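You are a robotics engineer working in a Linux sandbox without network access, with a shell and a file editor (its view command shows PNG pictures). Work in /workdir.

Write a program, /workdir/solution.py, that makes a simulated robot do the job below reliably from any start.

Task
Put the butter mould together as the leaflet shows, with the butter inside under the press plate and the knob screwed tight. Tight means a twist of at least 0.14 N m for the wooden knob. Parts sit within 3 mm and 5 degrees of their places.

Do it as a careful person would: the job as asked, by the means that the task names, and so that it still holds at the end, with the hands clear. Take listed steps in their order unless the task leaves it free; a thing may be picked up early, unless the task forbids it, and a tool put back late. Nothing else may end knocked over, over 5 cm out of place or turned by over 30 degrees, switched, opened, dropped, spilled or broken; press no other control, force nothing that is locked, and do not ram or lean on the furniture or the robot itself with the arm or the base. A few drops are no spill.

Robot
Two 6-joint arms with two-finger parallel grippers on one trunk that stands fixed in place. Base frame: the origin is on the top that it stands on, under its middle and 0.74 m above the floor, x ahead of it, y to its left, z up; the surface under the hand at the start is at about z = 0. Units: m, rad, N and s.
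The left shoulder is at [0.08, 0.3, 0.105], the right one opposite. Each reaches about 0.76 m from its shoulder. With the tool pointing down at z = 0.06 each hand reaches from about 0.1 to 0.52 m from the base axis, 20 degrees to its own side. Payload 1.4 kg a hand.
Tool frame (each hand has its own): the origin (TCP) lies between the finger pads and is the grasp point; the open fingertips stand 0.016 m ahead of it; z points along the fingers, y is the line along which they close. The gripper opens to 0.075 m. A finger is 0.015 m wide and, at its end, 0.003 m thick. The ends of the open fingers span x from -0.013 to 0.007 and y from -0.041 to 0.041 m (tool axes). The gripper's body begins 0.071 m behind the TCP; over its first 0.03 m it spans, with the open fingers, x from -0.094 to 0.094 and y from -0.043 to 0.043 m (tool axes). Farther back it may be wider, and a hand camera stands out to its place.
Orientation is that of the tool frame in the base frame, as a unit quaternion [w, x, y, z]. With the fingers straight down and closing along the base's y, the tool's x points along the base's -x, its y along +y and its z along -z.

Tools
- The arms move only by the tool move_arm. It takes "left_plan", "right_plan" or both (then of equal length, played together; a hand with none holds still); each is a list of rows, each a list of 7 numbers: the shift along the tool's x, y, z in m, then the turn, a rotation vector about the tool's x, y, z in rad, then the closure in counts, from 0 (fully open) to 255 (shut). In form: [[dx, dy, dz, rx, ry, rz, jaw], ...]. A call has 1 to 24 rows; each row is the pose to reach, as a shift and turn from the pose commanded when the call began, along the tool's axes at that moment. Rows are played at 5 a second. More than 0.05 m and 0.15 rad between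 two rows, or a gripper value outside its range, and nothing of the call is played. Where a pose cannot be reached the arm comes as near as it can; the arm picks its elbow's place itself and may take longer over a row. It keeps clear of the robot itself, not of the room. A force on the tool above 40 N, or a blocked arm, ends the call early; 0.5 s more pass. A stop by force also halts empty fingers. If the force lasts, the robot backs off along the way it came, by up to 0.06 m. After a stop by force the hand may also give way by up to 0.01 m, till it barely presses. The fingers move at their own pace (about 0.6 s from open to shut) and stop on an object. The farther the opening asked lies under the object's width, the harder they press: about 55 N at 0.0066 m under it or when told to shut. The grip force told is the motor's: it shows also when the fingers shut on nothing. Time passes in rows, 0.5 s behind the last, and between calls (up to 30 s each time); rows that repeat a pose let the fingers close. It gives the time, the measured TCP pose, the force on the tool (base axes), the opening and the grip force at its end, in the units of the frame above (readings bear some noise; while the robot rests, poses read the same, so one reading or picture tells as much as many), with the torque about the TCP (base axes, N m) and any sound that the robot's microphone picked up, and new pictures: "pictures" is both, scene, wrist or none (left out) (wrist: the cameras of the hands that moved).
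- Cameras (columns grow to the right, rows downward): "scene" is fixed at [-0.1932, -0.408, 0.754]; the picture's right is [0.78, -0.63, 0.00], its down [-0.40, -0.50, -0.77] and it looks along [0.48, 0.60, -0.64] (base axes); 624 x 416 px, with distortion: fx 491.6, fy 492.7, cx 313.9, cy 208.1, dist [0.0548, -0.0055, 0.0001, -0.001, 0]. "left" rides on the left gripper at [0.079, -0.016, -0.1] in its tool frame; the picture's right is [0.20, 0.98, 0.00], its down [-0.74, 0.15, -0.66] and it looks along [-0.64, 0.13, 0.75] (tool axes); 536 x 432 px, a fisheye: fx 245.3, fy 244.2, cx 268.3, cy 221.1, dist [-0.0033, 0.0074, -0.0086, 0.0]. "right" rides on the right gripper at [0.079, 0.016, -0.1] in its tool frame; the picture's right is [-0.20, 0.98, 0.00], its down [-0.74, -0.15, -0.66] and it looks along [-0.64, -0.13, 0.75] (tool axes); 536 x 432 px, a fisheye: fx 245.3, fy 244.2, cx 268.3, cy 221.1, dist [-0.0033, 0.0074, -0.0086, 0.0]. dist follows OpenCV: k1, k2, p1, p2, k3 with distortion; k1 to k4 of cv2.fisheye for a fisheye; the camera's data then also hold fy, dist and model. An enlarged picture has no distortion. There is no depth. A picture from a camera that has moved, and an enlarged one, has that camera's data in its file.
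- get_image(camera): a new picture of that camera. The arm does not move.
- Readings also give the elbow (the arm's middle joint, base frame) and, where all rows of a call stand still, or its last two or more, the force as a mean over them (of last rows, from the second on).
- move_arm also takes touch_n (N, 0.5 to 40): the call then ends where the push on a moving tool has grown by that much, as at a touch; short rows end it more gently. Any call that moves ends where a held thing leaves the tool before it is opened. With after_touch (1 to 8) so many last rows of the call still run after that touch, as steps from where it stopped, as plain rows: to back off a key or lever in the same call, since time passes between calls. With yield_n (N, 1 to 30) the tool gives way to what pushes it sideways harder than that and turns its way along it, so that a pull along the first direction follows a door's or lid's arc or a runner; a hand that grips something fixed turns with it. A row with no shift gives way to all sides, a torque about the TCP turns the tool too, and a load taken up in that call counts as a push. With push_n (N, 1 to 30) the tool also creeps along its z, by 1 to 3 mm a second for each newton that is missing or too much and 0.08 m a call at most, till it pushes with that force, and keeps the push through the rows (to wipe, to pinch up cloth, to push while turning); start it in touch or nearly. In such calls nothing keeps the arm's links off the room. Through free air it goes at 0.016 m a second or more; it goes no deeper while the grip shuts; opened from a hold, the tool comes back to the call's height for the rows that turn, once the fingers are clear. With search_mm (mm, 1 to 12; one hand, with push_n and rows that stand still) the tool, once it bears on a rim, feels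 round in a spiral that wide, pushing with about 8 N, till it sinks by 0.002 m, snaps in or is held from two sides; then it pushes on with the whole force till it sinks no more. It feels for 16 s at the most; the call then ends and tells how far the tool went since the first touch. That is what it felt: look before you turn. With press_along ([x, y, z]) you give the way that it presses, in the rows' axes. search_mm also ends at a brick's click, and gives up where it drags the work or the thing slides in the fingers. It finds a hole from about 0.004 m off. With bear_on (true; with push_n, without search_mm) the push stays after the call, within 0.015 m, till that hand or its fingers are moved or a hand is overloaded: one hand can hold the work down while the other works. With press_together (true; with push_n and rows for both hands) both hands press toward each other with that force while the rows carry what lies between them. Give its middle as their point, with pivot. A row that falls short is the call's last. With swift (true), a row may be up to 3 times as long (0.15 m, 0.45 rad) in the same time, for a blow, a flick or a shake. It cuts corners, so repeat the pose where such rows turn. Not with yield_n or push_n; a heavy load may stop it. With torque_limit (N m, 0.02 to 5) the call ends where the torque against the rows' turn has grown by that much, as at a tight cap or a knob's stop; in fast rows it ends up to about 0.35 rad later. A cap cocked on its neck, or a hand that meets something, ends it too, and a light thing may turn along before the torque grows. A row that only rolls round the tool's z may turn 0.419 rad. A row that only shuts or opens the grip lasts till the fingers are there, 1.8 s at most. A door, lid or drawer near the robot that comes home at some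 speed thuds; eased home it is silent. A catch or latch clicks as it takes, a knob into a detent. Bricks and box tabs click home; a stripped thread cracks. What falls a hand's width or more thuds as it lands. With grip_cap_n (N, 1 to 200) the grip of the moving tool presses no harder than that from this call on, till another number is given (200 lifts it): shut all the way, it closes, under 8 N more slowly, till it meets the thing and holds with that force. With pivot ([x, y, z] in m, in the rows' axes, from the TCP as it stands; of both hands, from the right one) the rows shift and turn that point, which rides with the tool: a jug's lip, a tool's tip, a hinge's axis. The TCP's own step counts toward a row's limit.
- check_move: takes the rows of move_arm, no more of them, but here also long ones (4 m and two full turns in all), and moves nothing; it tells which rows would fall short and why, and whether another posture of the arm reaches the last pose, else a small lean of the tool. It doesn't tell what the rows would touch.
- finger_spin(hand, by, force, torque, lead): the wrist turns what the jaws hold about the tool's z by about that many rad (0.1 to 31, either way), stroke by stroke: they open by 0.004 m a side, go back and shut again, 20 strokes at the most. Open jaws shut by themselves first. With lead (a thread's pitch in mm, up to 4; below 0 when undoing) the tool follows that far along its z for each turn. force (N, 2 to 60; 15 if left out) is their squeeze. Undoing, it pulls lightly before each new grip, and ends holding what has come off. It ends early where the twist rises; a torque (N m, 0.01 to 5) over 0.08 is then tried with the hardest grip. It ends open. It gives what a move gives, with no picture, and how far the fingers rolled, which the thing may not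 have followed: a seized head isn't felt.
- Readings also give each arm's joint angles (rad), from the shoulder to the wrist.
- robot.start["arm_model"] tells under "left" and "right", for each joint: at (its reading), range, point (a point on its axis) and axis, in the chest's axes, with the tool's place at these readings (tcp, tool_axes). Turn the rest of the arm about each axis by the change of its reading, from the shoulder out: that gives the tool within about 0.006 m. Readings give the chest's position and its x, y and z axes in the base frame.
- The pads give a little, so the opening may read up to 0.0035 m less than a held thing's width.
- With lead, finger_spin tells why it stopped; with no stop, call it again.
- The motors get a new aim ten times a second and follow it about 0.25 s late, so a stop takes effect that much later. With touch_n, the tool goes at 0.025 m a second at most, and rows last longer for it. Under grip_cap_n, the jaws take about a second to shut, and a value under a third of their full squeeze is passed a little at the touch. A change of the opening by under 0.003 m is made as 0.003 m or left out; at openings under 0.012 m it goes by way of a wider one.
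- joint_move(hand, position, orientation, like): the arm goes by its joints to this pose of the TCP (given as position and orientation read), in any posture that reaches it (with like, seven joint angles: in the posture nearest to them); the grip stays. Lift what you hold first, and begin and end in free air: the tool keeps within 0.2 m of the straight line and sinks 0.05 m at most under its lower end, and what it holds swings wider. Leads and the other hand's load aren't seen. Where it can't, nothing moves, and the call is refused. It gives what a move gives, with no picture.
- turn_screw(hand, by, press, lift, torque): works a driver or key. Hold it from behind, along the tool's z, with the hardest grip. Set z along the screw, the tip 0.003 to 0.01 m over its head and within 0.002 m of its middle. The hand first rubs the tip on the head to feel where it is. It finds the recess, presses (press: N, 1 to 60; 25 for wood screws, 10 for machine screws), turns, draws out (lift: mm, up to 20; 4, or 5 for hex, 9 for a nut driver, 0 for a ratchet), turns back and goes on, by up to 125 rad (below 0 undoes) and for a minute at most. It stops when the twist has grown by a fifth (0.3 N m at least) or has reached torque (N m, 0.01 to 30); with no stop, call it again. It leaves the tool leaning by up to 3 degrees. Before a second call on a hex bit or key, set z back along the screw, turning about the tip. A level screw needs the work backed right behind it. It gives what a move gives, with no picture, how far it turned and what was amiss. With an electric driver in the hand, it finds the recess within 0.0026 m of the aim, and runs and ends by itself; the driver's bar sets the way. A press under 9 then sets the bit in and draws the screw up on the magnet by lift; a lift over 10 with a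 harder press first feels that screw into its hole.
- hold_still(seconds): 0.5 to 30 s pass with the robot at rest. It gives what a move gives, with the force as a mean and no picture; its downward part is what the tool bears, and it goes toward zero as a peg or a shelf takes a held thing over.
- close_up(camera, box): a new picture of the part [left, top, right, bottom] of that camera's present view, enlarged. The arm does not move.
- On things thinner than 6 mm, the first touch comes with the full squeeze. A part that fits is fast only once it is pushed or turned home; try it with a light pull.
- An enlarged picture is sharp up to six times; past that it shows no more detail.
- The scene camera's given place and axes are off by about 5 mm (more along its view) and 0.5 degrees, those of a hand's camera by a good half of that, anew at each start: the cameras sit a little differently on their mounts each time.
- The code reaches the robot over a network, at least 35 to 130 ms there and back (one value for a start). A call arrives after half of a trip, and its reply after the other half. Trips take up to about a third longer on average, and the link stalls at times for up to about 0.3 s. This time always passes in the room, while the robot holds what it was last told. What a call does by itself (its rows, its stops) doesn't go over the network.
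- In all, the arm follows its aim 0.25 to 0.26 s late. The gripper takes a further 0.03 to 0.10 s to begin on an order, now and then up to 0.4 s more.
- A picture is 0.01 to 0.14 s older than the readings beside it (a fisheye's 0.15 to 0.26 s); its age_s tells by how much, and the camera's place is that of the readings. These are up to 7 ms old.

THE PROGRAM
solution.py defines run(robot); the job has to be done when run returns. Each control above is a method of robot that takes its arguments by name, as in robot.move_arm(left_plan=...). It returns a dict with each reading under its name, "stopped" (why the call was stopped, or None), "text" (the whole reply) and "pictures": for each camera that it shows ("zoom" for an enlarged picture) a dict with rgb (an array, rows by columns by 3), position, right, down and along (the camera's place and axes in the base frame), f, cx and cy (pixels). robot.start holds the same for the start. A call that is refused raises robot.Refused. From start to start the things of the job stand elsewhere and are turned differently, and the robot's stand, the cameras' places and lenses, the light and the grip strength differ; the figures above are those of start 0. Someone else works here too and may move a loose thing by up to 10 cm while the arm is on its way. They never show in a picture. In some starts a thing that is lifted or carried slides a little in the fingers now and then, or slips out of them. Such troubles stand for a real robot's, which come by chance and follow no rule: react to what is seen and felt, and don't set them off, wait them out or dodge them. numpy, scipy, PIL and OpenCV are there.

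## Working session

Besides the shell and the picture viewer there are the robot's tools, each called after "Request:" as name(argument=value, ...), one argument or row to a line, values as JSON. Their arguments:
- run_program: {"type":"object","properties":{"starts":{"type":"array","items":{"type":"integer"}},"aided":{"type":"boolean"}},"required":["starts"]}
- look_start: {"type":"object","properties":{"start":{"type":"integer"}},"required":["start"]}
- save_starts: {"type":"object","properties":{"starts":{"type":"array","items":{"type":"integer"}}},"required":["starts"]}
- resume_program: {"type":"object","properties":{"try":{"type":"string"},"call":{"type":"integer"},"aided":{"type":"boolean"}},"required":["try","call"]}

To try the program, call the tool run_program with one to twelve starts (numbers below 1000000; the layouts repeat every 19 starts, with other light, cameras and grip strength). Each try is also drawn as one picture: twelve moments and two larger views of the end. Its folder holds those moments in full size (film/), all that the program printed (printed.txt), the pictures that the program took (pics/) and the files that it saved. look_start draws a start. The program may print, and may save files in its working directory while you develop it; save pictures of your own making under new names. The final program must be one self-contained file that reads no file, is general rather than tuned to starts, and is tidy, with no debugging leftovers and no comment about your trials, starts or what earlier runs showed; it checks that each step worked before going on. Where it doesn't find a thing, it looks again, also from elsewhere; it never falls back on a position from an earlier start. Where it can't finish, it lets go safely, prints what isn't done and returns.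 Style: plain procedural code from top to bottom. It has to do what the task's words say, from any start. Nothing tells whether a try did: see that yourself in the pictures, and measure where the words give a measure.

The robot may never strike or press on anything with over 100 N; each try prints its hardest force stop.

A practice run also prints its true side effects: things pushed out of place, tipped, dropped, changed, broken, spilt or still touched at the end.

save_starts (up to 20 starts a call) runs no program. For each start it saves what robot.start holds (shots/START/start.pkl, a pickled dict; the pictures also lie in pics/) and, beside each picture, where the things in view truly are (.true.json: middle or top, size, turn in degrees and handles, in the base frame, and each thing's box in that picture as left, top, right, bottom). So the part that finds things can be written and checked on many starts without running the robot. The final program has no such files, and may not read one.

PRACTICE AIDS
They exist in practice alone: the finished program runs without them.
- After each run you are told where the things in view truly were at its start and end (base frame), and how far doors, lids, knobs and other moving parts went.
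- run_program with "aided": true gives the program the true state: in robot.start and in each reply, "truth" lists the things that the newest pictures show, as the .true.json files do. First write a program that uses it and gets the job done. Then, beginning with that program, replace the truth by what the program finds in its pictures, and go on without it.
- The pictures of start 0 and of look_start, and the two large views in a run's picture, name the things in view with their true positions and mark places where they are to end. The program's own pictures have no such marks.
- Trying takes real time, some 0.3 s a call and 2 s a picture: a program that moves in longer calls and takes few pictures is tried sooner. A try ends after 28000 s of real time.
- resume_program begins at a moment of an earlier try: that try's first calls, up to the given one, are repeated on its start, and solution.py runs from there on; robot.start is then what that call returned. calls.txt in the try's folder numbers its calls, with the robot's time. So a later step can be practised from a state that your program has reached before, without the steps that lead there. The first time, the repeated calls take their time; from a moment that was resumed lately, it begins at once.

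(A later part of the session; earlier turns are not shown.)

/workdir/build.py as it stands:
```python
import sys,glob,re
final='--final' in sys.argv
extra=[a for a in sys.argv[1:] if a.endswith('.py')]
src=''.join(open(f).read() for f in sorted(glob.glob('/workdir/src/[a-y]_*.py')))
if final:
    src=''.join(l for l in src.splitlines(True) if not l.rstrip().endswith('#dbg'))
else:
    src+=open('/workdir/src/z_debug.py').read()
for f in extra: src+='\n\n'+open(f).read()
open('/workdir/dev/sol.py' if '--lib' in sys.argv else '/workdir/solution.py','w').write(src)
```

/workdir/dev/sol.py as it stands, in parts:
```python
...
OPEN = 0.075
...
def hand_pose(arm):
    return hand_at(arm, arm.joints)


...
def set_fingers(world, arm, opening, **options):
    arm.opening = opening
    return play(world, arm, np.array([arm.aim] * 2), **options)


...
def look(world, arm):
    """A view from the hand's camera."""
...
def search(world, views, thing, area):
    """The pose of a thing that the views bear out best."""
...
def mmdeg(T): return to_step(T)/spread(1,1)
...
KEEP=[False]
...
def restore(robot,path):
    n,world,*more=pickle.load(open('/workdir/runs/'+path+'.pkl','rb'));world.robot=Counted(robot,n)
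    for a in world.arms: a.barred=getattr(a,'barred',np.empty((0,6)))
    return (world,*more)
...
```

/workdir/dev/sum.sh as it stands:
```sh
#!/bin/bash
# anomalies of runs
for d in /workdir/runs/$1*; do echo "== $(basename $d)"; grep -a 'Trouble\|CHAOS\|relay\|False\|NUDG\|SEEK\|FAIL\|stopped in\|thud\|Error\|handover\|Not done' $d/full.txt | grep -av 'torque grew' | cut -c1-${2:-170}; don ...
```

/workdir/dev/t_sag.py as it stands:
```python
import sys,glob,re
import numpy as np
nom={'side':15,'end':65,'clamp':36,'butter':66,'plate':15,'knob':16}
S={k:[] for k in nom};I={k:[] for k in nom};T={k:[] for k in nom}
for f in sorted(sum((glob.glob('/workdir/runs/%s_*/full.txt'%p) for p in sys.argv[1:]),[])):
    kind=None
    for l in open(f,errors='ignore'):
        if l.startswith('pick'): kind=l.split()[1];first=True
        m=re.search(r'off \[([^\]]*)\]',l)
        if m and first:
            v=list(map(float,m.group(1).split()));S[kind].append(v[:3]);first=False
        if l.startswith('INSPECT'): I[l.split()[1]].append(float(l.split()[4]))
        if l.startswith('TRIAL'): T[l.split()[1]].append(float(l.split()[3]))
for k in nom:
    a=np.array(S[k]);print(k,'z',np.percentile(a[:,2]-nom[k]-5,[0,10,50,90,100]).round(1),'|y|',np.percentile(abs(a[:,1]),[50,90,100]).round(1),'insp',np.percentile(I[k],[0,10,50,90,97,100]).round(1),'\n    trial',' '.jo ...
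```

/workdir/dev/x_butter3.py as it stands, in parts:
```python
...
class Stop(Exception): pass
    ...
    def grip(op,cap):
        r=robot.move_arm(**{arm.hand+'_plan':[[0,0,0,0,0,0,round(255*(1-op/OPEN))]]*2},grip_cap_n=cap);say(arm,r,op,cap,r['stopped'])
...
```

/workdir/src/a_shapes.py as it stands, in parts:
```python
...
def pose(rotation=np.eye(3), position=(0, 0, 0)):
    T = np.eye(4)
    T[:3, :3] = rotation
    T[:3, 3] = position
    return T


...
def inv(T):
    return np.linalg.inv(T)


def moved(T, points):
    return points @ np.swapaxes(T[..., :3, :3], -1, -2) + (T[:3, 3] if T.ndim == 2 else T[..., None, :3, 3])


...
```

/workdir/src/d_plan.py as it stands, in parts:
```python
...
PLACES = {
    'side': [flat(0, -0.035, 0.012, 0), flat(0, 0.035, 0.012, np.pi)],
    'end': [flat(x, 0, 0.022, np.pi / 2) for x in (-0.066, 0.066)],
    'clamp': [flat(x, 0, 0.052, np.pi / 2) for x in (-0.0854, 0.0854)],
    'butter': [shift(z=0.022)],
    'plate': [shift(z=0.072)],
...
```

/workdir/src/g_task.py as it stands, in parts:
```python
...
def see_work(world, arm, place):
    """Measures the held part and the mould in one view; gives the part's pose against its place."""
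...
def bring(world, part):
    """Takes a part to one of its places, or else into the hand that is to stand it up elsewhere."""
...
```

Request:
run_program(
  starts=[56,57,58,59,60,61,62,63,64,65,66,67],
)

```text
start 56: the program ran to its end; ended at 787 s after 399 calls; force stops 0; side effects: none; picture: runs/064_start56/film.png
truly, at the start (base frame, m): mould base middle [0.221, 0.122, 0.011], turned 178.0 degrees; mould side middle [0.222, 0.458, 0.045], turned 83.0 degrees; mould end middle [0.443, 0.473, 0.04], turned -94.0 degrees; mould clamp middle [0.231, -0.015, 0.02], turned -89.0 degrees; mould side middle [0.282, 0.451, 0.045], turned 83.0 degrees; mould end middle [0.44, 0.413, 0.04], turned -94.0 degrees; mould clamp middle [0.515, -0.086, 0.02], turned -176.0 degrees; butter block middle [0.426, -0.033, 0.029], turned -86.0 degrees; press plate middle [0.267, -0.14, 0.016], turned -128.0 degrees; wooden knob middle [0.57, -0.161, 0.019], turned -100.0 degrees; side holder middle [0.252, 0.455, 0.012], turned -97.0 degrees; butter dish middle [0.426, -0.033, 0.005], turned -86.0 degrees; end holder middle [0.441, 0.443, 0.012], turned -94.0 degrees
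truly, at the end (base frame, m): mould base middle [0.22, 0.122, 0.011], turned 178.0 degrees; mould side middle [0.221, 0.157, 0.047], turned 178.0 degrees; mould end middle [0.153, 0.124, 0.052], turned 178.0 degrees; mould clamp middle [0.135, 0.124, 0.072], turned 178.0 degrees; mould side middle [0.219, 0.087, 0.047], turned -2.0 degrees; mould end middle [0.287, 0.12, 0.052], turned 178.0 degrees; mould clamp middle [0.305, 0.119, 0.072], turned 178.0 degrees; press plate middle [0.221, 0.121, 0.088], turned 178.0 degrees; wooden knob middle [0.221, 0.121, 0.111], turned -58.0 degrees; side holder middle [0.252, 0.455, 0.012], turned -97.0 degrees; end holder middle [0.441, 0.443, 0.012], turned -94.0 degrees
The mould is together and the knob is tight.

start 57: the program ran to its end; ended at 1105 s after 566 calls; force stops 0; side effects: none; picture: runs/064_start57/film.png
truly, at the start (base frame, m): mould base middle [0.387, 0.336, 0.011], turned 26.0 degrees; mould side middle [0.215, 0.617, 0.045], turned 66.0 degrees; mould end middle [0.447, 0.556, 0.04], turned -102.0 degrees; mould clamp middle [0.165, 0.265, 0.02], turned -169.0 degrees; mould side middle [0.269, 0.592, 0.045], turned 66.0 degrees; mould end middle [0.435, 0.497, 0.04], turned -102.0 degrees; mould clamp middle [0.536, -0.099, 0.02], turned -16.0 degrees; butter block middle [0.44, 0.036, 0.029], turned -90.0 degrees; press plate middle [0.373, -0.167, 0.016], turned 59.0 degrees; wooden knob middle [0.139, -0.062, 0.019], turned -21.0 degrees; leaflet middle [0.644, 0.272, 0.133], turned -88.0 degrees; end holder middle [0.441, 0.526, 0.012], turned -102.0 degrees; butter dish middle [0.44, 0.036, 0.005], turned -90.0 degrees; side holder middle [0.242, 0.605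, 0.012], turned -114.0 degrees
truly, at the end (base frame, m): mould base middle [0.387, 0.336, 0.011], turned 26.0 degrees; mould side middle [0.372, 0.367, 0.047], turned -154.0 degrees; mould end middle [0.327, 0.306, 0.052], turned -154.0 degrees; mould clamp middle [0.31, 0.298, 0.072], turned 26.0 degrees; mould side middle [0.402, 0.304, 0.047], turned 26.0 degrees; mould end middle [0.446, 0.365, 0.052], turned -154.0 degrees; mould clamp middle [0.464, 0.374, 0.072], turned 26.0 degrees; press plate middle [0.386, 0.335, 0.088], turned -154.0 degrees; wooden knob middle [0.386, 0.335, 0.111], turned -120.0 degrees; side holder middle [0.242, 0.605, 0.012], turned -114.0 degrees; end holder middle [0.441, 0.526, 0.012], turned -102.0 degrees
The mould is together and the knob is tight.

start 58: the program ran to its end; ended at 773 s after 392 calls; force stops 0; side effects: none; picture: runs/064_start58/film.png
truly, at the start (base frame, m): mould base middle [0.296, 0.056, 0.011], turned -70.0 degrees; mould side middle [0.192, 0.408, 0.045], turned 111.0 degrees; mould end middle [0.397, 0.32, 0.04], turned -57.0 degrees; mould clamp middle [0.444, 0.106, 0.02], turned -3.0 degrees; mould side middle [0.248, 0.43, 0.045], turned 111.0 degrees; mould end middle [0.429, 0.27, 0.04], turned -57.0 degrees; mould clamp middle [0.109, -0.09, 0.02], turned -102.0 degrees; butter block middle [0.469, -0.092, 0.029], turned -87.0 degrees; press plate middle [0.289, -0.313, 0.016], turned 14.0 degrees; wooden knob middle [0.471, -0.313, 0.019], turned -165.0 degrees; side holder middle [0.22, 0.419, 0.012], turned -69.0 degrees; butter dish middle [0.469, -0.092, 0.005], turned -87.0 degrees; end holder middle [0.413, 0.295, 0.012], turned -57.0 degrees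; leaflet middle [0.651, 0.055, 0.133], turned -94.0 degrees; scrubbing brush middle [0.71, 0.573, 0.042], turned -96.0 degrees
truly, at the end (base frame, m): mould base middle [0.296, 0.056, 0.011], turned -70.0 degrees; mould side middle [0.329, 0.068, 0.047], turned 109.0 degrees; mould end middle [0.318, -0.006, 0.052], turned -70.0 degrees; mould clamp middle [0.268, 0.137, 0.072], turned 109.0 degrees; mould side middle [0.263, 0.045, 0.047], turned -70.0 degrees; mould end middle [0.274, 0.12, 0.052], turned -70.0 degrees; mould clamp middle [0.325, -0.024, 0.072], turned 110.0 degrees; butter block middle [0.295, 0.059, 0.047], turned -70.0 degrees; press plate middle [0.296, 0.057, 0.088], turned 109.0 degrees; wooden knob middle [0.296, 0.057, 0.111], turned -117.0 degrees; side holder middle [0.22, 0.419, 0.012], turned -69.0 degrees; end holder middle [0.413, 0.295, 0.012], turned -57.0 degrees
The mould is together and the knob is tight.

start 59: the program ran to its end; ended at 873 s after 414 calls; force stops 0; side effects: none; picture: runs/064_start59/film.png
truly, at the start (base frame, m): mould base middle [0.228, 0.051, 0.011], turned -31.0 degrees; mould side middle [0.212, 0.358, 0.045], turned 81.0 degrees; mould end middle [0.47, 0.317, 0.04], turned -92.0 degrees; mould clamp middle [0.202, -0.151, 0.02], turned -173.0 degrees; mould side middle [0.271, 0.348, 0.045], turned 81.0 degrees; mould end middle [0.468, 0.257, 0.04], turned -92.0 degrees; mould clamp middle [0.244, -0.422, 0.02], turned -102.0 degrees; butter block middle [0.393, -0.167, 0.029], turned -95.0 degrees; press plate middle [0.274, -0.301, 0.016], turned -4.0 degrees; wooden knob middle [0.487, -0.272, 0.019], turned 109.0 degrees; end holder middle [0.469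, 0.287, 0.012], turned -92.0 degrees; butter dish middle [0.393, -0.167, 0.005], turned -95.0 degrees; side holder middle [0.241, 0.353, 0.012], turned -99.0 degrees; scrubbing brush middle [0.66, 0.523, 0.042], turned -96.0 degrees; leaflet middle [0.616, -0.003, 0.133], turned -93.0 degrees
truly, at the end (base frame, m): mould base middle [0.228, 0.051, 0.011], turned -31.0 degrees; mould side middle [0.211, 0.021, 0.047], turned -31.0 degrees; mould end middle [0.286, 0.017, 0.052], turned 149.0 degrees; mould clamp middle [0.302, 0.007, 0.072], turned 149.0 degrees; mould side middle [0.246, 0.081, 0.047], turned 149.0 degrees; mould end middle [0.171, 0.086, 0.052], turned 149.0 degrees; mould clamp middle [0.155, 0.095, 0.072], turned -31.0 degrees; butter block middle [0.227, 0.054, 0.047], turned 149.0 degrees; press plate middle [0.227, 0.052, 0.088], turned 148.0 degrees; wooden knob middle [0.227, 0.052, 0.111], turned 151.0 degrees; side holder middle [0.241, 0.353, 0.012], turned -99.0 degrees; end holder middle [0.469, 0.287, 0.012], turned -92.0 degrees; butter dish middle [0.393, -0.167, 0.005], turned -95.0 degrees
The mould is together and the knob is tight.

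start 60: the program ran to its end; ended at 1053 s after 478 calls; force stops 0; side effects: none; picture: runs/064_start60/film.png
truly, at the start (base frame, m): mould base middle [0.348, 0.376, 0.011], turned 175.0 degrees; mould side middle [0.262, 0.634, 0.045], turned 76.0 degrees; mould end middle [0.504, 0.566, 0.04], turned -100.0 degrees; mould clamp middle [0.347, 0.233, 0.02], turned 22.0 degrees; mould side middle [0.32, 0.62, 0.045], turned 76.0 degrees; mould end middle [0.494, 0.507, 0.04], turned -100.0 degrees; mould clamp middle [0.259, 0.198, 0.02], turned -132.0 degrees; butter block middle [0.401, 0.013, 0.029], turned -78.0 degrees; press plate middle [0.178, 0.024, 0.016], turned -8.0 degrees; wooden knob middle [0.512, 0.278, 0.019], turned -9.0 degrees; leaflet middle [0.657, 0.238, 0.133], turned -88.0 degrees; end holder middle [0.499, 0.537, 0.012], turned -100.0 degrees; butter dish middle [0.401, 0.013, 0.005], turned -78.0 degrees; side holder middle [0.291, 0.627, 0.012], turned -104.0 degrees
truly, at the end (base frame, m): mould base middle [0.348, 0.376, 0.011], turned 175.0 degrees; mould side middle [0.351, 0.411, 0.047], turned 175.0 degrees; mould end middle [0.281, 0.383, 0.052], turned 175.0 degrees; mould clamp middle [0.263, 0.384, 0.072], turned 175.0 degrees; mould side middle [0.345, 0.341, 0.047], turned -5.0 degrees; mould end middle [0.414, 0.37, 0.052], turned -5.0 degrees; mould clamp middle [0.433, 0.368, 0.072], turned -6.0 degrees; butter block middle [0.348, 0.375, 0.047], turned -5.0 degrees; press plate middle [0.347, 0.376, 0.088], turned -6.0 degrees; wooden knob middle [0.347, 0.376, 0.111], turned -123.0 degrees; side holder middle [0.291, 0.627, 0.012], turned -104.0 degrees; end holder middle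 [0.499, 0.537, 0.012], turned -100.0 degrees
The mould is together and the knob is tight.

start 61: the program ran to its end; ended at 766 s after 386 calls; force stops 0; side effects: none; picture: runs/064_start61/film.png
truly, at the start (base frame, m): mould base middle [0.227, -0.047, 0.011], turned -173.0 degrees; mould side middle [0.184, 0.187, 0.045], turned 78.0 degrees; mould end middle [0.414, 0.203, 0.04], turned -65.0 degrees; mould clamp middle [0.335, -0.283, 0.02], turned -13.0 degrees; mould side middle [0.242, 0.175, 0.045], turned 78.0 degrees; mould end middle [0.439, 0.149, 0.04], turned -65.0 degrees; mould clamp middle [0.477, 0.02, 0.02], turned 27.0 degrees; butter block middle [0.459, -0.212, 0.029], turned -86.0 degrees; press plate middle [0.208, -0.364, 0.016], turned -137.0 degrees; wooden knob middle [0.555, -0.293, 0.019], turned 172.0 degrees; butter dish middle [0.459, -0.212, 0.005], turned -86.0 degrees; end holder middle [0.427, 0.176, 0.012], turned -65.0 degrees; side holder middle [0.213, 0.181, 0.012], turned -102.0 degrees; leaflet middle [0.672, 0.049, 0.133], turned -91.0 degrees; scrubbing brush middle [0.71, 0.473, 0.042], turned -96.0 degrees
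truly, at the end (base frame, m): mould base middle [0.226, -0.047, 0.011], turned -173.0 degrees; mould side middle [0.231, -0.082, 0.047], turned 7.0 degrees; mould end middle [0.293, -0.04, 0.052], turned -173.0 degrees; mould clamp middle [0.311, -0.037, 0.072], turned 7.0 degrees; mould side middle [0.222, -0.013, 0.047], turned -173.0 degrees; mould end middle [0.161, -0.056, 0.052], turned -173.0 degrees; mould clamp middle [0.142, -0.058, 0.072], turned 7.0 degrees; butter block middle [0.227, -0.047, 0.047], turned -173.0 degrees; press plate middle [0.228, -0.047, 0.088], turned -174.0 degrees; wooden knob middle [0.228, -0.047, 0.111], turned -137.0 degrees; side holder middle [0.213, 0.181, 0.012], turned -102.0 degrees; end holder middle [0.427, 0.176, 0.012], turned -65.0 degrees; butter dish middle [0.459, -0.212, 0.005], turned -86.0 degrees
The mould is together and the knob is tight.

start 62: the program ran to its end; ended at 743 s after 382 calls; force stops 0; side effects: none; picture: runs/064_start62/film.png
truly, at the start (base frame, m): mould base middle [0.277, 0.307, 0.011], turned -157.0 degrees; mould side middle [0.193, 0.583, 0.045], turned 116.0 degrees; mould end middle [0.402, 0.558, 0.04], turned -55.0 degrees; mould clamp middle [0.164, 0.116, 0.02], turned 78.0 degrees; mould side middle [0.247, 0.609, 0.045], turned 116.0 degrees; mould end middle [0.436, 0.509, 0.04], turned -55.0 degrees; mould clamp middle [0.315, 0.109, 0.02], turned 128.0 degrees; butter block middle [0.45, 0.036, 0.029], turned -91.0 degrees; press plate middle [0.139, -0.089, 0.016], turned 15.0 degrees; wooden knob middle [0.324, -0.098, 0.019], turned 43.0 degrees; leaflet middle [0.639, 0.325, 0.133], turned -93.0 degrees; end holder middle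 [0.419, 0.534, 0.012], turned -55.0 degrees; butter dish middle [0.45, 0.036, 0.005], turned -91.0 degrees; side holder middle [0.22, 0.596, 0.012], turned -64.0 degrees
truly, at the end (base frame, m): mould base middle [0.276, 0.307, 0.011], turned -157.0 degrees; mould side middle [0.263, 0.34, 0.047], turned -158.0 degrees; mould end middle [0.214, 0.282, 0.052], turned -158.0 degrees; mould clamp middle [0.355, 0.34, 0.072], turned 22.0 degrees; mould side middle [0.289, 0.275, 0.047], turned 22.0 degrees; mould end middle [0.337, 0.333, 0.052], turned -157.0 degrees; mould clamp middle [0.197, 0.275, 0.072], turned 22.0 degrees; press plate middle [0.275, 0.307, 0.088], turned 22.0 degrees; wooden knob middle [0.275, 0.307, 0.111], turned -6.0 degrees; side holder middle [0.22, 0.596, 0.012], turned -64.0 degrees; end holder middle [0.419, 0.534, 0.012], turned -55.0 degrees
The mould is together and the knob is tight.

start 63: the program ran to its end; ended at 1061 s after 479 calls; force stops 0; side effects: none; picture: runs/064_start63/film.png
truly, at the start (base frame, m): mould base middle [0.239, 0.212, 0.011], turned 81.0 degrees; mould side middle [0.167, 0.479, 0.045], turned 106.0 degrees; mould end middle [0.447, 0.378, 0.04], turned -115.0 degrees; mould clamp middle [0.336, -0.039, 0.02], turned -163.0 degrees; mould side middle [0.225, 0.495, 0.045], turned 106.0 degrees; mould end middle [0.422, 0.323, 0.04], turned -115.0 degrees; mould clamp middle [0.455, -0.149, 0.02], turned 48.0 degrees; butter block middle [0.482, 0.026, 0.029], turned -88.0 degrees; press plate middle [0.222, -0.027, 0.016], turned -118.0 degrees; wooden knob middle [0.38, 0.121, 0.019], turned 100.0 degrees; end holder middle [0.434, 0.35, 0.012], turned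 -115.0 degrees; leaflet middle [0.66, 0.227, 0.133], turned -91.0 degrees; side holder middle [0.196, 0.487, 0.012], turned -74.0 degrees; butter dish middle [0.482, 0.026, 0.005], turned -88.0 degrees
truly, at the end (base frame, m): mould base middle [0.239, 0.212, 0.011], turned 81.0 degrees; mould side middle [0.204, 0.217, 0.047], turned -99.0 degrees; mould end middle [0.229, 0.145, 0.052], turned -99.0 degrees; mould clamp middle [0.225, 0.127, 0.072], turned -99.0 degrees; mould side middle [0.273, 0.206, 0.047], turned 81.0 degrees; mould end middle [0.249, 0.277, 0.052], turned -99.0 degrees; mould clamp middle [0.252, 0.296, 0.072], turned -99.0 degrees; butter block middle [0.237, 0.208, 0.047], turned -99.0 degrees; press plate middle [0.239, 0.211, 0.088], turned -99.0 degrees; wooden knob middle [0.239, 0.211, 0.111], turned 23.0 degrees; side holder middle [0.196, 0.487, 0.012], turned -74.0 degrees; end holder middle [0.434, 0.35, 0.012], turned -115.0 degrees
The mould is together and the knob is tight.

start 64: the program ran to its end; ended at 854 s after 450 calls; force stops 0; side effects: none; picture: runs/064_start64/film.png
truly, at the start (base frame, m): mould base middle [0.356, 0.331, 0.011], turned 3.0 degrees; mould side middle [0.227, 0.528, 0.045], turned 117.0 degrees; mould end middle [0.449, 0.529, 0.04], turned -58.0 degrees; mould clamp middle [0.337, -0.133, 0.02], turned -51.0 degrees; mould side middle [0.281, 0.556, 0.045], turned 117.0 degrees; mould end middle [0.48, 0.478, 0.04], turned -58.0 degrees; mould clamp middle [0.327, 0.171, 0.02], turned -86.0 degrees; butter block middle [0.472, 0.057, 0.029], turned -85.0 degrees; press plate middle [0.327, -0.014, 0.016], turned -16.0 degrees; wooden knob middle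 [0.342, 0.063, 0.019], turned -174.0 degrees; side holder middle [0.254, 0.542, 0.012], turned -63.0 degrees; end holder middle [0.465, 0.503, 0.012], turned -58.0 degrees; butter dish middle [0.472, 0.057, 0.005], turned -85.0 degrees
truly, at the end (base frame, m): mould base middle [0.356, 0.331, 0.011], turned 3.0 degrees; mould side middle [0.358, 0.296, 0.047], turned 3.0 degrees; mould end middle [0.423, 0.334, 0.052], turned 3.0 degrees; mould clamp middle [0.27, 0.327, 0.072], turned -177.0 degrees; mould side middle [0.354, 0.366, 0.047], turned -177.0 degrees; mould end middle [0.289, 0.327, 0.052], turned 3.0 degrees; mould clamp middle [0.442, 0.334, 0.072], turned 3.0 degrees; press plate middle [0.355, 0.331, 0.088], turned 2.0 degrees; wooden knob middle [0.355, 0.331, 0.111], turned -132.0 degrees; side holder middle [0.254, 0.542, 0.012], turned -63.0 degrees; end holder middle [0.465, 0.503, 0.012], turned -58.0 degrees
The mould is together and the knob is tight.

start 65: the program ran to its end; ended at 859 s after 415 calls; force stops 0; side effects: none; picture: runs/064_start65/film.png
truly, at the start (base frame, m): mould base middle [0.287, 0.02, 0.011], turned -179.0 degrees; mould side middle [0.205, 0.26, 0.045], turned 84.0 degrees; mould end middle [0.468, 0.196, 0.04], turned -79.0 degrees; mould clamp middle [0.326, -0.144, 0.02], turned 9.0 degrees; mould side middle [0.265, 0.253, 0.045], turned 84.0 degrees; mould end middle [0.48, 0.137, 0.04], turned -79.0 degrees; mould clamp middle [0.2, -0.349, 0.02], turned 141.0 degrees; butter block middle [0.469, -0.229, 0.029], turned -85.0 degrees; press plate middle [0.445, -0.411, 0.016], turned -34.0 degrees; wooden knob middle [0.272, -0.218, 0.019], turned 131.0 degrees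; butter dish middle [0.469, -0.229, 0.005], turned -85.0 degrees; end holder middle [0.474, 0.167, 0.012], turned -79.0 degrees; side holder middle [0.235, 0.257, 0.012], turned -96.0 degrees; leaflet middle [0.65, -0.05, 0.133], turned -92.0 degrees; scrubbing brush middle [0.71, 0.473, 0.042], turned -96.0 degrees
truly, at the end (base frame, m): mould base middle [0.287, 0.02, 0.011], turned -179.0 degrees; mould side middle [0.287, -0.015, 0.047], turned 1.0 degrees; mould end middle [0.353, 0.021, 0.052], turned -179.0 degrees; mould clamp middle [0.202, 0.018, 0.072], turned 1.0 degrees; mould side middle [0.286, 0.055, 0.047], turned -179.0 degrees; mould end middle [0.22, 0.018, 0.052], turned -179.0 degrees; mould clamp middle [0.372, 0.021, 0.072], turned -179.0 degrees; press plate middle [0.286, 0.019, 0.088], turned 1.0 degrees; wooden knob middle [0.286, 0.019, 0.111], turned -178.0 degrees; side holder middle [0.235, 0.257, 0.012], turned -96.0 degrees; butter dish middle [0.469, -0.229, 0.005], turned -85.0 degrees; end holder middle [0.474, 0.167, 0.012], turned -79.0 degrees
The mould is together and the knob is tight.

start 66: the program ran to its end; ended at 750 s after 388 calls; force stops 0; side effects: none; picture: runs/064_start66/film.png
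truly, at the start (base frame, m): mould base middle [0.324, 0.031, 0.011], turned 82.0 degrees; mould side middle [0.217, 0.332, 0.045], turned 72.0 degrees; mould end middle [0.486, 0.261, 0.04], turned -90.0 degrees; mould clamp middle [0.256, -0.185, 0.02], turned -37.0 degrees; mould side middle [0.274, 0.313, 0.045], turned 72.0 degrees; mould end middle [0.485, 0.201, 0.04], turned -90.0 degrees; mould clamp middle [0.455, -0.034, 0.02], turned -174.0 degrees; butter block middle [0.418, -0.208, 0.029], turned -103.0 degrees; press plate middle [0.298, -0.361, 0.016], turned -12.0 degrees; wooden knob middle [0.413, -0.392, 0.019], turned 143.0 degrees; butter dish middle [0.418, -0.208, 0.005], turned -103.0 degrees; end holder middle [0.486, 0.231, 0.012], turned -90.0 degrees; side holder middle [0.245, 0.322, 0.012], turned -108.0 degrees; leaflet middle [0.623, -0.07, 0.133], turned -95.0 degrees; scrubbing brush middle [0.71, 0.473, 0.042], turned -96.0 degrees
truly, at the end (base frame, m): mould base middle [0.324, 0.031, 0.011], turned 81.0 degrees; mould side middle [0.359, 0.026, 0.047], turned 81.0 degrees; mould end middle [0.315, -0.034, 0.052], turned -99.0 degrees; mould clamp middle [0.337, 0.116, 0.072], turned -99.0 degrees; mould side middle [0.29, 0.037, 0.047], turned -99.0 degrees; mould end middle [0.334, 0.098, 0.052], turned -99.0 degrees; mould clamp middle [0.311, -0.052, 0.072], turned 81.0 degrees; press plate middle [0.325, 0.031, 0.088], turned 81.0 degrees; wooden knob middle [0.325, 0.031, 0.111], turned -126.0 degrees; side holder middle [0.245, 0.323, 0.012], turned -108.0 degrees; butter dish middle [0.418, -0.208, 0.005], turned -103.0 degrees; end holder middle [0.486, 0.231, 0.012], turned -90.0 degrees
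The mould is together and the knob is tight.

start 67: the program ran to its end; ended at 884 s after 433 calls; force stops 0; side effects: none; picture: runs/064_start67/film.png
truly, at the start (base frame, m): mould base middle [0.266, 0.067, 0.011], turned 14.0 degrees; mould side middle [0.25, 0.369, 0.045], turned 63.0 degrees; mould end middle [0.484, 0.37, 0.04], turned -86.0 degrees; mould clamp middle [0.149, -0.099, 0.02], turned -109.0 degrees; mould side middle [0.303, 0.342, 0.045], turned 63.0 degrees; mould end middle [0.487, 0.31, 0.04], turned -86.0 degrees; mould clamp middle [0.439, -0.298, 0.02], turned 78.0 degrees; butter block middle [0.384, -0.13, 0.029], turned -88.0 degrees; press plate middle [0.234, -0.313, 0.016], turned -18.0 degrees; wooden knob middle [0.176, -0.198, 0.019], turned -140.0 degrees; end holder middle [0.485, 0.34, 0.012], turned -86.0 degrees; side holder middle [0.277, 0.355, 0.012], turned -117.0 degrees; butter dish middle [0.384, -0.13, 0.005], turned -88.0 degrees; leaflet middle [0.662, 0.102, 0.133], turned -87.0 degrees; scrubbing brush middle [0.71, 0.573, 0.042], turned -96.0 degrees
truly, at the end (base frame, m): mould base middle [0.266, 0.067, 0.011], turned 14.0 degrees; mould side middle [0.258, 0.101, 0.047], turned -166.0 degrees; mould end middle [0.331, 0.082, 0.052], turned -166.0 degrees; mould clamp middle [0.183, 0.047, 0.072], turned -166.0 degrees; mould side middle [0.274, 0.033, 0.047], turned 14.0 degrees; mould end middle [0.201, 0.051, 0.052], turned -166.0 degrees; mould clamp middle [0.349, 0.087, 0.072], turned -166.0 degrees; press plate middle [0.265, 0.066, 0.088], turned 13.0 degrees; wooden knob middle [0.265, 0.066, 0.111], turned -174.0 degrees; side holder middle [0.277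, 0.355, 0.012], turned -117.0 degrees; end holder middle [0.485, 0.34, 0.012], turned -86.0 degrees; butter dish middle [0.384, -0.13, 0.005], turned -88.0 degrees
The mould is together and the knob is tight.
```

```bash
cd /workdir && python3 dev/t_sag.py 064 && dev/sum.sh 064 | head -70
```

```text
side z [-0.5  1.   3.5  7.1  8.1] |y| [1.2 2.5 3.8] insp [-0.8 -0.1  0.4  1.2  1.7  2.6] 
    trial -0.2 -0.2 -0.1 -0.1 0.0 0.3 0.4 0.4 0.5 0.6 0.6 0.6 1.1 1.2 1.6 2.0
end z [-3.9 -0.6  4.1  6.2  7.9] |y| [1.  2.3 2.9] insp [-0.5 -0.2  0.4  1.4  1.6  1.7] 
    trial 47.4 47.4 47.5 47.7 47.9 47.9 48.0 48.2 48.2 48.2 48.2 48.7 49.3 50.6 50.9 52.0
clamp z [-2.5  1.7  6.6  8.8  9.3] |y| [0.9 2.8 3.9] insp [-1.8 -0.8 -0.1  0.7  1.1  1.5] 
    trial 0.0 -0.0 0.0 0.1 0.2 0.2 0.4 0.6 0.9 2.9 3.9 5.4 5.4 6.1 6.6 15.0
butter z [-7.1  5.6  9.5 14.  15.6] |y| [1.2 2.  2.6] insp [0.4 1.1 2.2 3.3 5.  5.8] 
    trial 49.4 49.6 50.8 51.3 51.3 51.8 51.9 52.1 52.3 53.8 53.8 55.1
plate z [-0.7  0.2  1.8  3.9  9.7] |y| [0.8 2.2 2.3] insp [-0.7 -0.3  0.6  3.4  4.1  4.4] 
    trial 1.7 1.9 2.0 2.7 2.9 2.9 3.2 3.3 3.4 3.6 3.8 5.0
knob z [-3.6 -0.3  0.6  1.8  2.7] |y| [1.1 2.1 2.9] insp [ 0.   0.4  7.8  8.8  8.8 10.2] 
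    trial 6.8 7.0 7.1 7.2 7.2 7.4 7.4 7.7 8.0 8.1 8.2 8.6 11.6
== 064_start56
   [call 231 move_arm: stopped in row 2 (left hand): the held thing left the tool; the commanded pose is now the measured one | []]
== 064_start57
pick side left pitch 0.0 width 0.014 relay
Trouble: a move was stopped: the arm would meet the robot.
Trouble: a move was stopped: the arm would meet the robot.
Trouble: a move was stopped: the arm would meet the robot.
TRIAL clamp False 5.4 [ 0.9 -0.6  4.3 -1.1 -1.   0. ] []
TRIAL clamp False 6.6 [ 1.  -0.   5.3 -0.8 -1.3  0. ] []
TRIAL clamp False 6.1 [ 0.6  0.2  4.8 -0.5 -1.2 -0.1] []
TRIAL clamp False 5.4 [ 0.8  0.2  4.7  0.1 -0.7 -0.3] []
TRIAL clamp False 3.9 [ 1.2  0.6  3.   0.4 -0.8  0.3] []
TRIAL clamp False 15.0 [ 0.6 -3.2 11.7 -1.2 -3.3  0.4] []
Trouble: the clamp does not go into its place.
pick clamp right pitch 0.4 width 0.014 relay
pick plate right pitch 0.0 width 0.054 relay
== 064_start58
== 064_start59
Trouble: the plate is not where it was.
SEEK plate 3 0.60 (0.63) [ 239.6 -207.1   -1.2] [-0.   0.1  1. ] None
SEEK plate 3 0.76 (0.75) [ 240.2 -209.6    0.6] [-0. -0.  1.] None
== 064_start60
pick side left pitch 0.1 width 0.014 relay
Trouble: the end is not where it was.
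SEEK end 3 0.44 (0.45) [504.5 563.6  72.3] [-0. -0. -1.] None
SEEK end 3 0.58 (0.60) [505.9 565.6  10.2] [-0.  0.  1.] None
Trouble: the end lies another way round.
pick end left pitch 0.5 width 0.012 handover
Trouble: the end is not where it was.
SEEK end 3 0.51 (0.49) [126.2 154.1  61. ] [-0.  0. -1.] None
SEEK end 3 0.56 (0.55) [126.4 153.7  61.7] [ 0.  0. -1.] None
== 064_start61
== 064_start62
== 064_start63
pick clamp right pitch 0.0 width 0.014 relay
   [call 246 move_arm: stopped in row 2 (right hand): the held thing left the tool; the commanded pose is now the measured one | []]
Trouble: the plate is not where it was.
SEEK plate 3 0.73 (0.71) [167.4 -45.1   3.3] [0. 0. 1.] None
SEEK plate 3 0.69 (0.71) [167.2 -45.7   3. ] [-0.  0.  1.] None
   [call 321 move_arm: stopped in row 6 (left hand): the held thing left the tool; the commanded pose is now the measured one | []]
Trouble: the plate slipped out of the fingers.
SEEK plate 3 0.69 (0.65) [171.3 -45.4   2.3] [ 0. -0.  1.] None
SEEK plate 3 0.72 (0.73) [170.8 -45.4   3.3] [-0.  0.  1.] None
== 064_start64
pick end left pitch 0.3 width 0.012 relay
pick clamp right pitch 0.0 width 0.014 relay
   [call 280 move_arm: stopped in row 2 (left hand): the held thing left the tool; the commanded pose is now the measured one | []]
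== 064_start65
Trouble: the plate is not where it was.
SEEK plate 3 0.58 (0.59) [ 498.5 -460.7   -0.8] [-0.  0.  1.] None
SEEK plate 3 0.46 (0.48) [ 499.7 -461.    -1.4] [-0.  0.  1.] None
TRIAL knob False 11.6 [ 1.  -1.4 11.4  0.3 -0.7  0. ] []
== 064_start66
== 064_start67
   [call 73 move_arm: stopped in row 4 (left hand): the held thing left the tool; the commanded pose is now the measured one | []]
Trouble: the side slipped out of the fingers.
SEEK side 3 0.52 (0.55) [263.2 376.8  23.9] [ 0. -0.  1.] None
SEEK side 3 0.53 (0.55) [262.2 377.3  24. ] [ 0. -0.  1.] None
```

```bash
cd /workdir && for d in runs/064_*; do echo "== $d"; awk '/^pick butter/{p=1} /^pick plate/{p=0} p' $d/full.txt | grep -a 'pick\|miss\|INSPECT\|TRIAL\|width' | cut -c1-420; done
```

```text
== runs/064_start56
pick butter left pitch 0.3 width 0.05 
  width 0.0464 10.2
TRIAL butter True 51.8 [-0.4 -0.5 51.6 -0.1  0.2 -0. ] []
  miss [-1.6 -1.2]  miss [-0.7 -0.2]  miss [-0.7 -0.2]  miss [-0.2  0.7]  miss [-0.5  0.3] mould 0.62 0.55
INSPECT butter 0.56 202 5.8 [ 0.1  2.1  5.3 -0.2  0.4 -0.2] []
== runs/064_start57
pick butter left pitch 0.2 width 0.05 
  width 0.0479 4.8
TRIAL butter True 50.8 [-0.6 -1.2 50.2  0.   0.5  0.2] []
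  miss [ 0.5 -0.7]  miss [-0.2 -0.3] mould 0.46 0.39
INSPECT butter 0.35 205 3.3 [ 0.1  1.1  3.1 -0.3  0.1  0.1] []
== runs/064_start58
pick butter right pitch 0.3 width 0.05 
  width 0.0478 4.3
TRIAL butter True 53.8 [ 2.  -0.3 52.6  0.1 -1.2 -0.2] []
  miss [-0.2 -2.3]  miss [ 0.7 -0.9]  miss [0.5 0.5]  miss [0.1 0.7]  miss [-0.4 -0.1] mould 0.59 0.37
INSPECT butter 0.54 204 2.7 [-0.1 -0.1  2.2 -0.4  0.3  0.2] []
== runs/064_start59
pick butter right pitch 0.0 width 0.05 
  width 0.0483 3.3
TRIAL butter True 52.1 [-1.9  0.3 51.4  0.   0.8  0.5] []
  miss [-0.2  1.1]  miss [-0.4  1.5]  miss [-0.3  0.8]  miss [-0.3  0.7]  miss [0.3 0.3] mould 0.66 0.63
INSPECT butter 0.53 219 1.8 [-0.   0.7  1.5 -0.1 -0.3  0.1] []
== runs/064_start60
pick butter left pitch 0.2 width 0.05 
  width 0.048 4.0
TRIAL butter True 51.3 [-0.2  0.7 51.   0.4 -0.1  0.1] []
  miss [-0.7  0.8]  miss [-1.1  0.1]  miss [-1.1  0.1]  miss [-0.3  0.9]  miss [-0.1 -0.3] mould 0.54 0.47
INSPECT butter 0.53 206 2.6 [ 0.  -0.   1.7  0.1  0.8 -0. ] []
== runs/064_start61
pick butter right pitch 0.1 width 0.05 
  width 0.048 4.2
TRIAL butter True 51.3 [ 0.1  0.4 51.1 -0.2  0.1  0.2] []
  miss [-0.1  1.4]  miss [0.3 1. ]  miss [0.3 1. ]  miss [-0.4 -0.1] mould 0.63 0.42
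INSPECT butter 0.57 178 1.1 [-0.1 -0.3  1.  -0.  -0.  -0. ] []
== runs/064_start62
pick butter left pitch 0.2 width 0.05 
  width 0.0484 3.3
TRIAL butter True 52.3 [ 0.7 -0.7 52.1 -0.1 -0.1 -0.1] []
  miss [ 0.4 -0.2] mould 0.50 0.47
INSPECT butter 0.61 194 2.4 [ 0.2  2.2  2.  -0.4  0.2 -0.1] []
== runs/064_start63
pick butter right pitch 0.6 width 0.05 
  width 0.0476 5.3
TRIAL butter True 53.8 [-1.9 -0.  51.9  0.4  1.7  0.4] []
  miss [-0.  -1.2]  miss [ 1.9 -0.8]  miss [1.  0.1]  miss [0.7 0.2]  miss [0.7 0.2]  miss [0.3 0.5] mould 0.57 0.36
INSPECT butter 0.56 155 2.0 [-0.   0.8  1.9 -0.1 -0.1  0.2] []
== runs/064_start64
pick butter left pitch 0.3 width 0.05 
  width 0.047 8.2
TRIAL butter True 55.1 [-0.8  1.1 54.4 -0.1  0.7 -0.1] []
  miss [-1.3 -0.2]  miss [-0.8 -0.2]  miss [-0.8 -0.3]  miss [-0.8 -0.3]  miss [-0.5 -0.3]  miss [0.3 0.9]  miss [0.2 0.7]  miss [0.3 0.4] mould 0.59 0.56
INSPECT butter 0.76 195 0.4 [ 0.1  0.3 -0.1 -0.2 -0.4 -0.1] []
== runs/064_start65
pick butter right pitch 0.3 width 0.05 
  width 0.0478 4.2
TRIAL butter True 49.4 [ 0.9 -0.8 48.9 -0.6  0.3 -0.2] []
  miss [0.7 0.5]  miss [ 0.9 -0.1]  miss [-0.5  0.1] mould 0.57 0.45
INSPECT butter 0.64 164 1.5 [ 0.  -0.   1.4  0.  -0.1 -0. ] []
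== runs/064_start66
pick butter right pitch 0.3 width 0.05 
  width 0.0482 4.2
TRIAL butter True 51.9 [-0.3  0.3 51.9  0.1  0.  -0.2] []
  miss [ 1.2 -1.4]  miss [-0.2 -1. ]  miss [-0.4  0.1] mould 0.53 0.36
INSPECT butter 0.56 204 2.0 [-0.1  1.2  1.6 -0.4  0.2  0.2] []
== runs/064_start67
pick butter right pitch 0.3 width 0.05 
  width 0.0479 4.6
TRIAL butter True 49.6 [ 0.4  0.9 48.9 -0.2  0.6  0. ] []
  miss [1.2 0.8]  miss [0.9 0.9]  miss [0.9 0.9]  miss [-0.9 -1.4]  miss [-0.8 -1.3]  miss [-0.3  0.5] mould 0.56 0.44
INSPECT butter 0.66 198 3.1 [-0.   1.1  2.7 -0.3  0.3 -0.3] []
```

```bash
cd /workdir && cat dev/x_centre.py dev/x_resume.py dev/resume.txt; grep -a CHECKPOINT runs/064_start{58,59,63}/full.txt | grep -a 'butter\|plate'; sed -n 1,200p runs/064_start57/full.txt | grep -a -n 'pick\|Trouble\|TRIAL\|CHECK\|SET' | cut -c1-200
```

```text
def tru(world,place,tag,off=None):
    T=world.robot.truth;b=[t for t in T if t['name']=='mould base'];p=[t for t in T if t['name']=='butter block']
    if not b or not p: print(tag,'none',file=sys.__stdout__);return
    d=(inv(world.mould.pose@place)[:3,:3]@(np.array(p[0]['centre'])-b[0]['centre']))*1e3-(0,0,36)
    print(tag,'true',d,'t',p[0]['tilt'],'seen',None if off is None else mmdeg(off@shift(z=.025))[[0,1,2,4]]-(0,0,25,0),'base',b[0]['centre'][:2],file=sys.__stdout__)
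def insert(world, arm, place):
    part = arm.holds
    _, found_way, bottom, _ = HEIGHTS[part.kind]
    way = entry(part, arm.grasp.pose);near=np.sign(arm.grasp.pose[0,0])
    print('near',near,arm.hand,file=sys.__stdout__)
    over = within_reach(world, arm, place, shift(z=0.005) @ way[0])[0]
    settle(world, arm, way_to(arm, lifted(arm, world.mould.pose @ place @ over @ inv(arm.grip), sag(arm))))
    tru(world,place,'over',see_work(world, arm, place))
    for k in range(3):
        if k: follow(world, arm, lifted(arm, hand_pose(arm), .034), 0.005)
        line_up(world, arm, place, way[0])
        ease(world, arm, place, way)
        see_work(world, arm, place)
        ease(world, arm, place, sinking(way[-1,2,3], bottom * MM))
        tru(world,place,'  sunk',see_work(world, arm, place))
        centre(world,arm,place);tru(world,place,'  cent',see_work(world, arm, place))
    let_go(world, arm, 0.01)
    look(world,arm);tru(world,place,'FINAL')
@logged
def run(robot):
    KEEP[0]=True;world,=restore(robot,open('/workdir/dev/resume.txt').read().split()[0])
    part=next(t for t in world.things if t.kind=='butter')
    part.shape=SHAPES['butter'];bring(world,part)
@logged
def run(robot):
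    KEEP[0]=True;LIMIT[0]=6
    world,=restore(robot,open('/workdir/dev/resume.txt').read().split()[0])
    for arm in world.arms:
        arm.force=robot.start[arm.hand+'_finger_force']
        if arm.holds and not hasattr(arm.grasp,'skew'): arm.grasp.skew=np.eye(4)
    n=int(open('/workdir/dev/resume.txt').read().split()[1]);left=lambda:sum(map(len,world.places.values()));goal=left()-n
    world.troubles=0
    while left()>max(goal,0) and world.troubles<6:
        went_well(next_step,world,next(k for k in PLACES if world.places[k]))
    stand_down(world)
    print('left',left(),'troubles',world.troubles,file=sys.__stdout__)
059_start54/butter1 1
runs/064_start58/full.txt:CHECKPOINT butter1 215
runs/064_start58/full.txt:CHECKPOINT plate1 250
runs/064_start59/full.txt:CHECKPOINT butter1 213
runs/064_start59/full.txt:CHECKPOINT plate1 252
runs/064_start63/full.txt:CHECKPOINT butter1 233
runs/064_start63/full.txt:CHECKPOINT plate1 275
1:CHECKPOINT side2 35
2:pick side left pitch 0.0 width 0.014 
13:TRIAL side True -1.0 [-1.   0.4 -1.3  0.4  0.1  0.3] []
18:CHECKPOINT side1 63
19:pick side left pitch 0.0 width 0.014 relay
28:SET DOWN side [211.4  98.3   0. ] None
29:pick side left pitch 0.0 width 0.014 
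39:TRIAL side True -0.1 [-0.6  0.3 -0.6 -0.1  0.3 -0. ] []
44:CHECKPOINT end2 113
45:pick end left pitch 0.2 width 0.012 
55:TRIAL end True 47.5 [ 1.   0.3 47.3  0.4 -0.2  0.4] []
58:CHECKPOINT end1 142
59:pick end left pitch 0.2 width 0.012 
69:TRIAL end True 52.0 [ 2.4  0.3 51.3 -0.8  1.   0.5] []
72:CHECKPOINT clamp2 170
73:pick clamp left pitch 0.5 width 0.014 
77:Trouble: a move was stopped: the arm would meet the robot.
78:CHECKPOINT trouble175 175
79:pick clamp left pitch 0.3 width 0.014 
82:Trouble: a move was stopped: the arm would meet the robot.
83:CHECKPOINT trouble179 179
84:pick clamp left pitch 0.1 width 0.014 
87:Trouble: a move was stopped: the arm would meet the robot.
88:CHECKPOINT trouble183 183
89:pick clamp left pitch 0.7 width 0.014 
97:TRIAL clamp False 5.4 [ 0.9 -0.6  4.3 -1.1 -1.   0. ] []
101:TRIAL clamp False 6.6 [ 1.  -0.   5.3 -0.8 -1.3  0. ] []
105:TRIAL clamp False 6.1 [ 0.6  0.2  4.8 -0.5 -1.2 -0.1] []
109:TRIAL clamp False 5.4 [ 0.8  0.2  4.7  0.1 -0.7 -0.3] []
113:TRIAL clamp False 3.9 [ 1.2  0.6  3.   0.4 -0.8  0.3] []
116:TRIAL clamp False 15.0 [ 0.6 -3.2 11.7 -1.2 -3.3  0.4] []
117:Trouble: the clamp does not go into its place.
118:CHECKPOINT trouble278 278
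120:SET DOWN clamp [260.4  64.4   0. ] None
121:pick clamp left pitch 0.0 width 0.014 
130:TRIAL clamp True -0.1 [ 0.8  0.2 -0.3 -0.4 -0.1 -0.2] []
133:CHECKPOINT clamp1 316
134:pick clamp right pitch 0.4 width 0.014 relay
143:SET DOWN clamp [190.8  93.9   0. ] None
144:pick clamp left pitch 0.4 width 0.014 
153:TRIAL clamp True 0.2 [ 0.8  1.  -0.3  0.2  0.4 -0.1] []
156:CHECKPOINT butter1 373
157:pick butter left pitch 0.2 width 0.05 
167:TRIAL butter True 50.8 [-0.6 -1.2 50.2  0.   0.5  0.2] []
171:CHECKPOINT plate1 409
172:pick plate right pitch 0.0 width 0.054 relay
179:SET DOWN plate [210.2  69.9   0. ] None
180:pick plate left pitch 0.0 width 0.054 
189:TRIAL plate True 3.8 [ 3.2 -0.9  3.   0.1  0.7  0.1] []
192:CHECKPOINT knob1 459
193:pick knob left pitch 0.0 width 0.032 
```

```bash
cd /workdir && cat > dev/x_drop.py <<'EOF'
import os,re
def tru(world,arm,tag,off=None):
    place=PLACES['butter'][0]
    T=world.robot.truth;b=[t for t in T if t['name']=='mould base'];p=[t for t in T if t['name']=='butter block']
    if not b or not p: print(tag,'none',file=sys.__stdout__);return
    near=np.sign((inv(world.mould.pose)@hand_pose(arm))[0,0])
    d=(inv(world.mould.pose@place)[:3,:3]@(np.array(p[0]['centre'])-b[0]['centre']))*1e3-(0,0,36)
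    seen=None if not arm.holds else moved(inv(world.mould.pose@place)@arm.holds.pose,arm.holds.shape['middle'])*1e3-(0,0,25)
    print(tag,'camside',near,'true',d,'t',p[0]['tilt'],'seen',seen,'raw',p[0]['centre'],b[0]['centre'],file=sys.__stdout__)
real_let_go=let_go
def let_go(world,arm,room=0.014):
    see_work(world,arm,PLACES['butter'][0]);tru(world,arm,'before')
    print('grip',mmdeg(arm.grip@arm.grasp.pose),'tips',moved(inv(arm.grip),np.array([0,0,.016]))*1e3,file=sys.__stdout__)
    arm.holds=None
    set_fingers(world, arm, min(OPEN, arm.width + room))
    look(world,arm);tru(world,arm,'after')
    raise SystemExit
@logged
def run(robot):
    KEEP[0]=True;world,=restore(robot,'064_start%s/butter1'%re.search(r'start(\d+)',os.getcwd()).group(1))
    part=next(t for t in world.things if t.kind=='butter')
    try: bring(world,part)
    except SystemExit: pass
EOF
python3 build.py dev/x_drop.py
```

```text
(no output)
```

Request:
resume_program(
  try="064_start58",
  call=215,
  aided=true,
)

```text
start 58: the program ran to its end; ended at 451 s after 32 calls; force stops 0; side effects: none; picture: runs/065_start58/film.png
truly, at the start (base frame, m): mould base middle [0.296, 0.056, 0.011], turned -70.0 degrees; mould side middle [0.192, 0.408, 0.045], turned 111.0 degrees; mould end middle [0.397, 0.32, 0.04], turned -57.0 degrees; mould clamp middle [0.444, 0.106, 0.02], turned -3.0 degrees; mould side middle [0.248, 0.43, 0.045], turned 111.0 degrees; mould end middle [0.429, 0.27, 0.04], turned -57.0 degrees; mould clamp middle [0.109, -0.09, 0.02], turned -102.0 degrees; butter block middle [0.469, -0.092, 0.029], turned -87.0 degrees; press plate middle [0.289, -0.313, 0.016], turned 14.0 degrees; wooden knob middle [0.471, -0.313, 0.019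], turned -165.0 degrees; side holder middle [0.22, 0.419, 0.012], turned -69.0 degrees; butter dish middle [0.469, -0.092, 0.005], turned -87.0 degrees; end holder middle [0.413, 0.295, 0.012], turned -57.0 degrees; leaflet middle [0.651, 0.055, 0.133], turned -94.0 degrees; scrubbing brush middle [0.71, 0.573, 0.042], turned -96.0 degrees
truly, at the end (base frame, m): mould base middle [0.296, 0.056, 0.011], turned -70.0 degrees; mould side middle [0.329, 0.069, 0.047], turned 110.0 degrees; mould end middle [0.319, -0.005, 0.052], turned -70.0 degrees; mould clamp middle [0.267, 0.137, 0.072], turned 110.0 degrees; mould side middle [0.263, 0.045, 0.047], turned -70.0 degrees; mould end middle [0.273, 0.12, 0.052], turned -70.0 degrees; mould clamp middle [0.326, -0.024, 0.072], turned 110.0 degrees; butter block middle [0.295, 0.057, 0.047], turned -70.0 degrees; press plate middle [0.289, -0.313, 0.016], turned 14.0 degrees; wooden knob middle [0.471, -0.313, 0.019], turned -165.0 degrees; side holder middle [0.22, 0.419, 0.012], turned -69.0 degrees; butter dish middle [0.469, -0.092, 0.005], turned -87.0 degrees; end holder middle [0.413, 0.295, 0.012], turned -57.0 degrees; leaflet middle [0.651, 0.055, 0.133], turned -94.0 degrees
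before camside -1.0 true [ 2.4  2.  31.9] t 1 seen [ 1.1  0.7 32. ] raw [0.295, 0.057, 0.079] [0.296, 0.056, 0.011]
grip [-0.9 -0.1  2.6 -0.2 -1.2 -0.1] tips [-1.9  0.  35.2]
after camside -1.0 true [ 1.8  1.3 -0. ] t 0 seen None raw [0.295, 0.057, 0.047] [0.296, 0.056, 0.011]
```

Request:
resume_program(
  try="064_start63",
  call=233,
  aided=true,
)

```text
start 63: the program ran to its end; ended at 497 s after 42 calls; force stops 0; side effects: none; picture: runs/066_start63/film.png
truly, at the start (base frame, m): mould base middle [0.239, 0.212, 0.011], turned 81.0 degrees; mould side middle [0.167, 0.479, 0.045], turned 106.0 degrees; mould end middle [0.447, 0.378, 0.04], turned -115.0 degrees; mould clamp middle [0.336, -0.039, 0.02], turned -163.0 degrees; mould side middle [0.225, 0.495, 0.045], turned 106.0 degrees; mould end middle [0.422, 0.323, 0.04], turned -115.0 degrees; mould clamp middle [0.455, -0.149, 0.02], turned 48.0 degrees; butter block middle [0.482, 0.026, 0.029], turned -88.0 degrees; press plate middle [0.222, -0.027, 0.016], turned -118.0 degrees; wooden knob middle [0.38, 0.121, 0.019], turned 100.0 degrees; end holder middle [0.434, 0.35, 0.012], turned -115.0 degrees; leaflet middle [0.66, 0.227, 0.133], turned -91.0 degrees; side holder middle [0.196, 0.487, 0.012], turned -74.0 degrees; butter dish middle [0.482, 0.026, 0.005], turned -88.0 degrees
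truly, at the end (base frame, m): mould base middle [0.239, 0.212, 0.011], turned 81.0 degrees; mould side middle [0.204, 0.217, 0.047], turned -99.0 degrees; mould end middle [0.229, 0.145, 0.052], turned -99.0 degrees; mould clamp middle [0.226, 0.127, 0.072], turned -99.0 degrees; mould side middle [0.273, 0.206, 0.047], turned 81.0 degrees; mould end middle [0.249, 0.277, 0.052], turned -99.0 degrees; mould clamp middle [0.252, 0.296, 0.072], turned -99.0 degrees; butter block middle [0.237, 0.209, 0.047], turned -99.0 degrees; press plate middle [0.222, -0.027, 0.016], turned -118.0 degrees; wooden knob middle [0.38, 0.121, 0.019], turned 100.0 degrees; side holder middle [0.196, 0.487, 0.012], turned -74.0 degrees; end holder middle [0.434, 0.35, 0.012], turned -115.0 degrees; butter dish middle [0.482, 0.026, 0.005], turned -88.0 degrees; leaflet middle [0.66, 0.227, 0.133], turned -91.0 degrees
before camside -1.0 true [-2.6  3.8 26.9] t 2 seen [-0.2  2.1 28.2] raw [0.236, 0.21, 0.074] [0.239, 0.212, 0.011]
grip [-2.8 -0.4  3.1 -0.1 -1.1  0.3] tips [-4.3  0.4 35.9]
after camside -1.0 true [-3.4  2.2 -0. ] t 0 seen None raw [0.237, 0.209, 0.047] [0.239, 0.212, 0.011]
```

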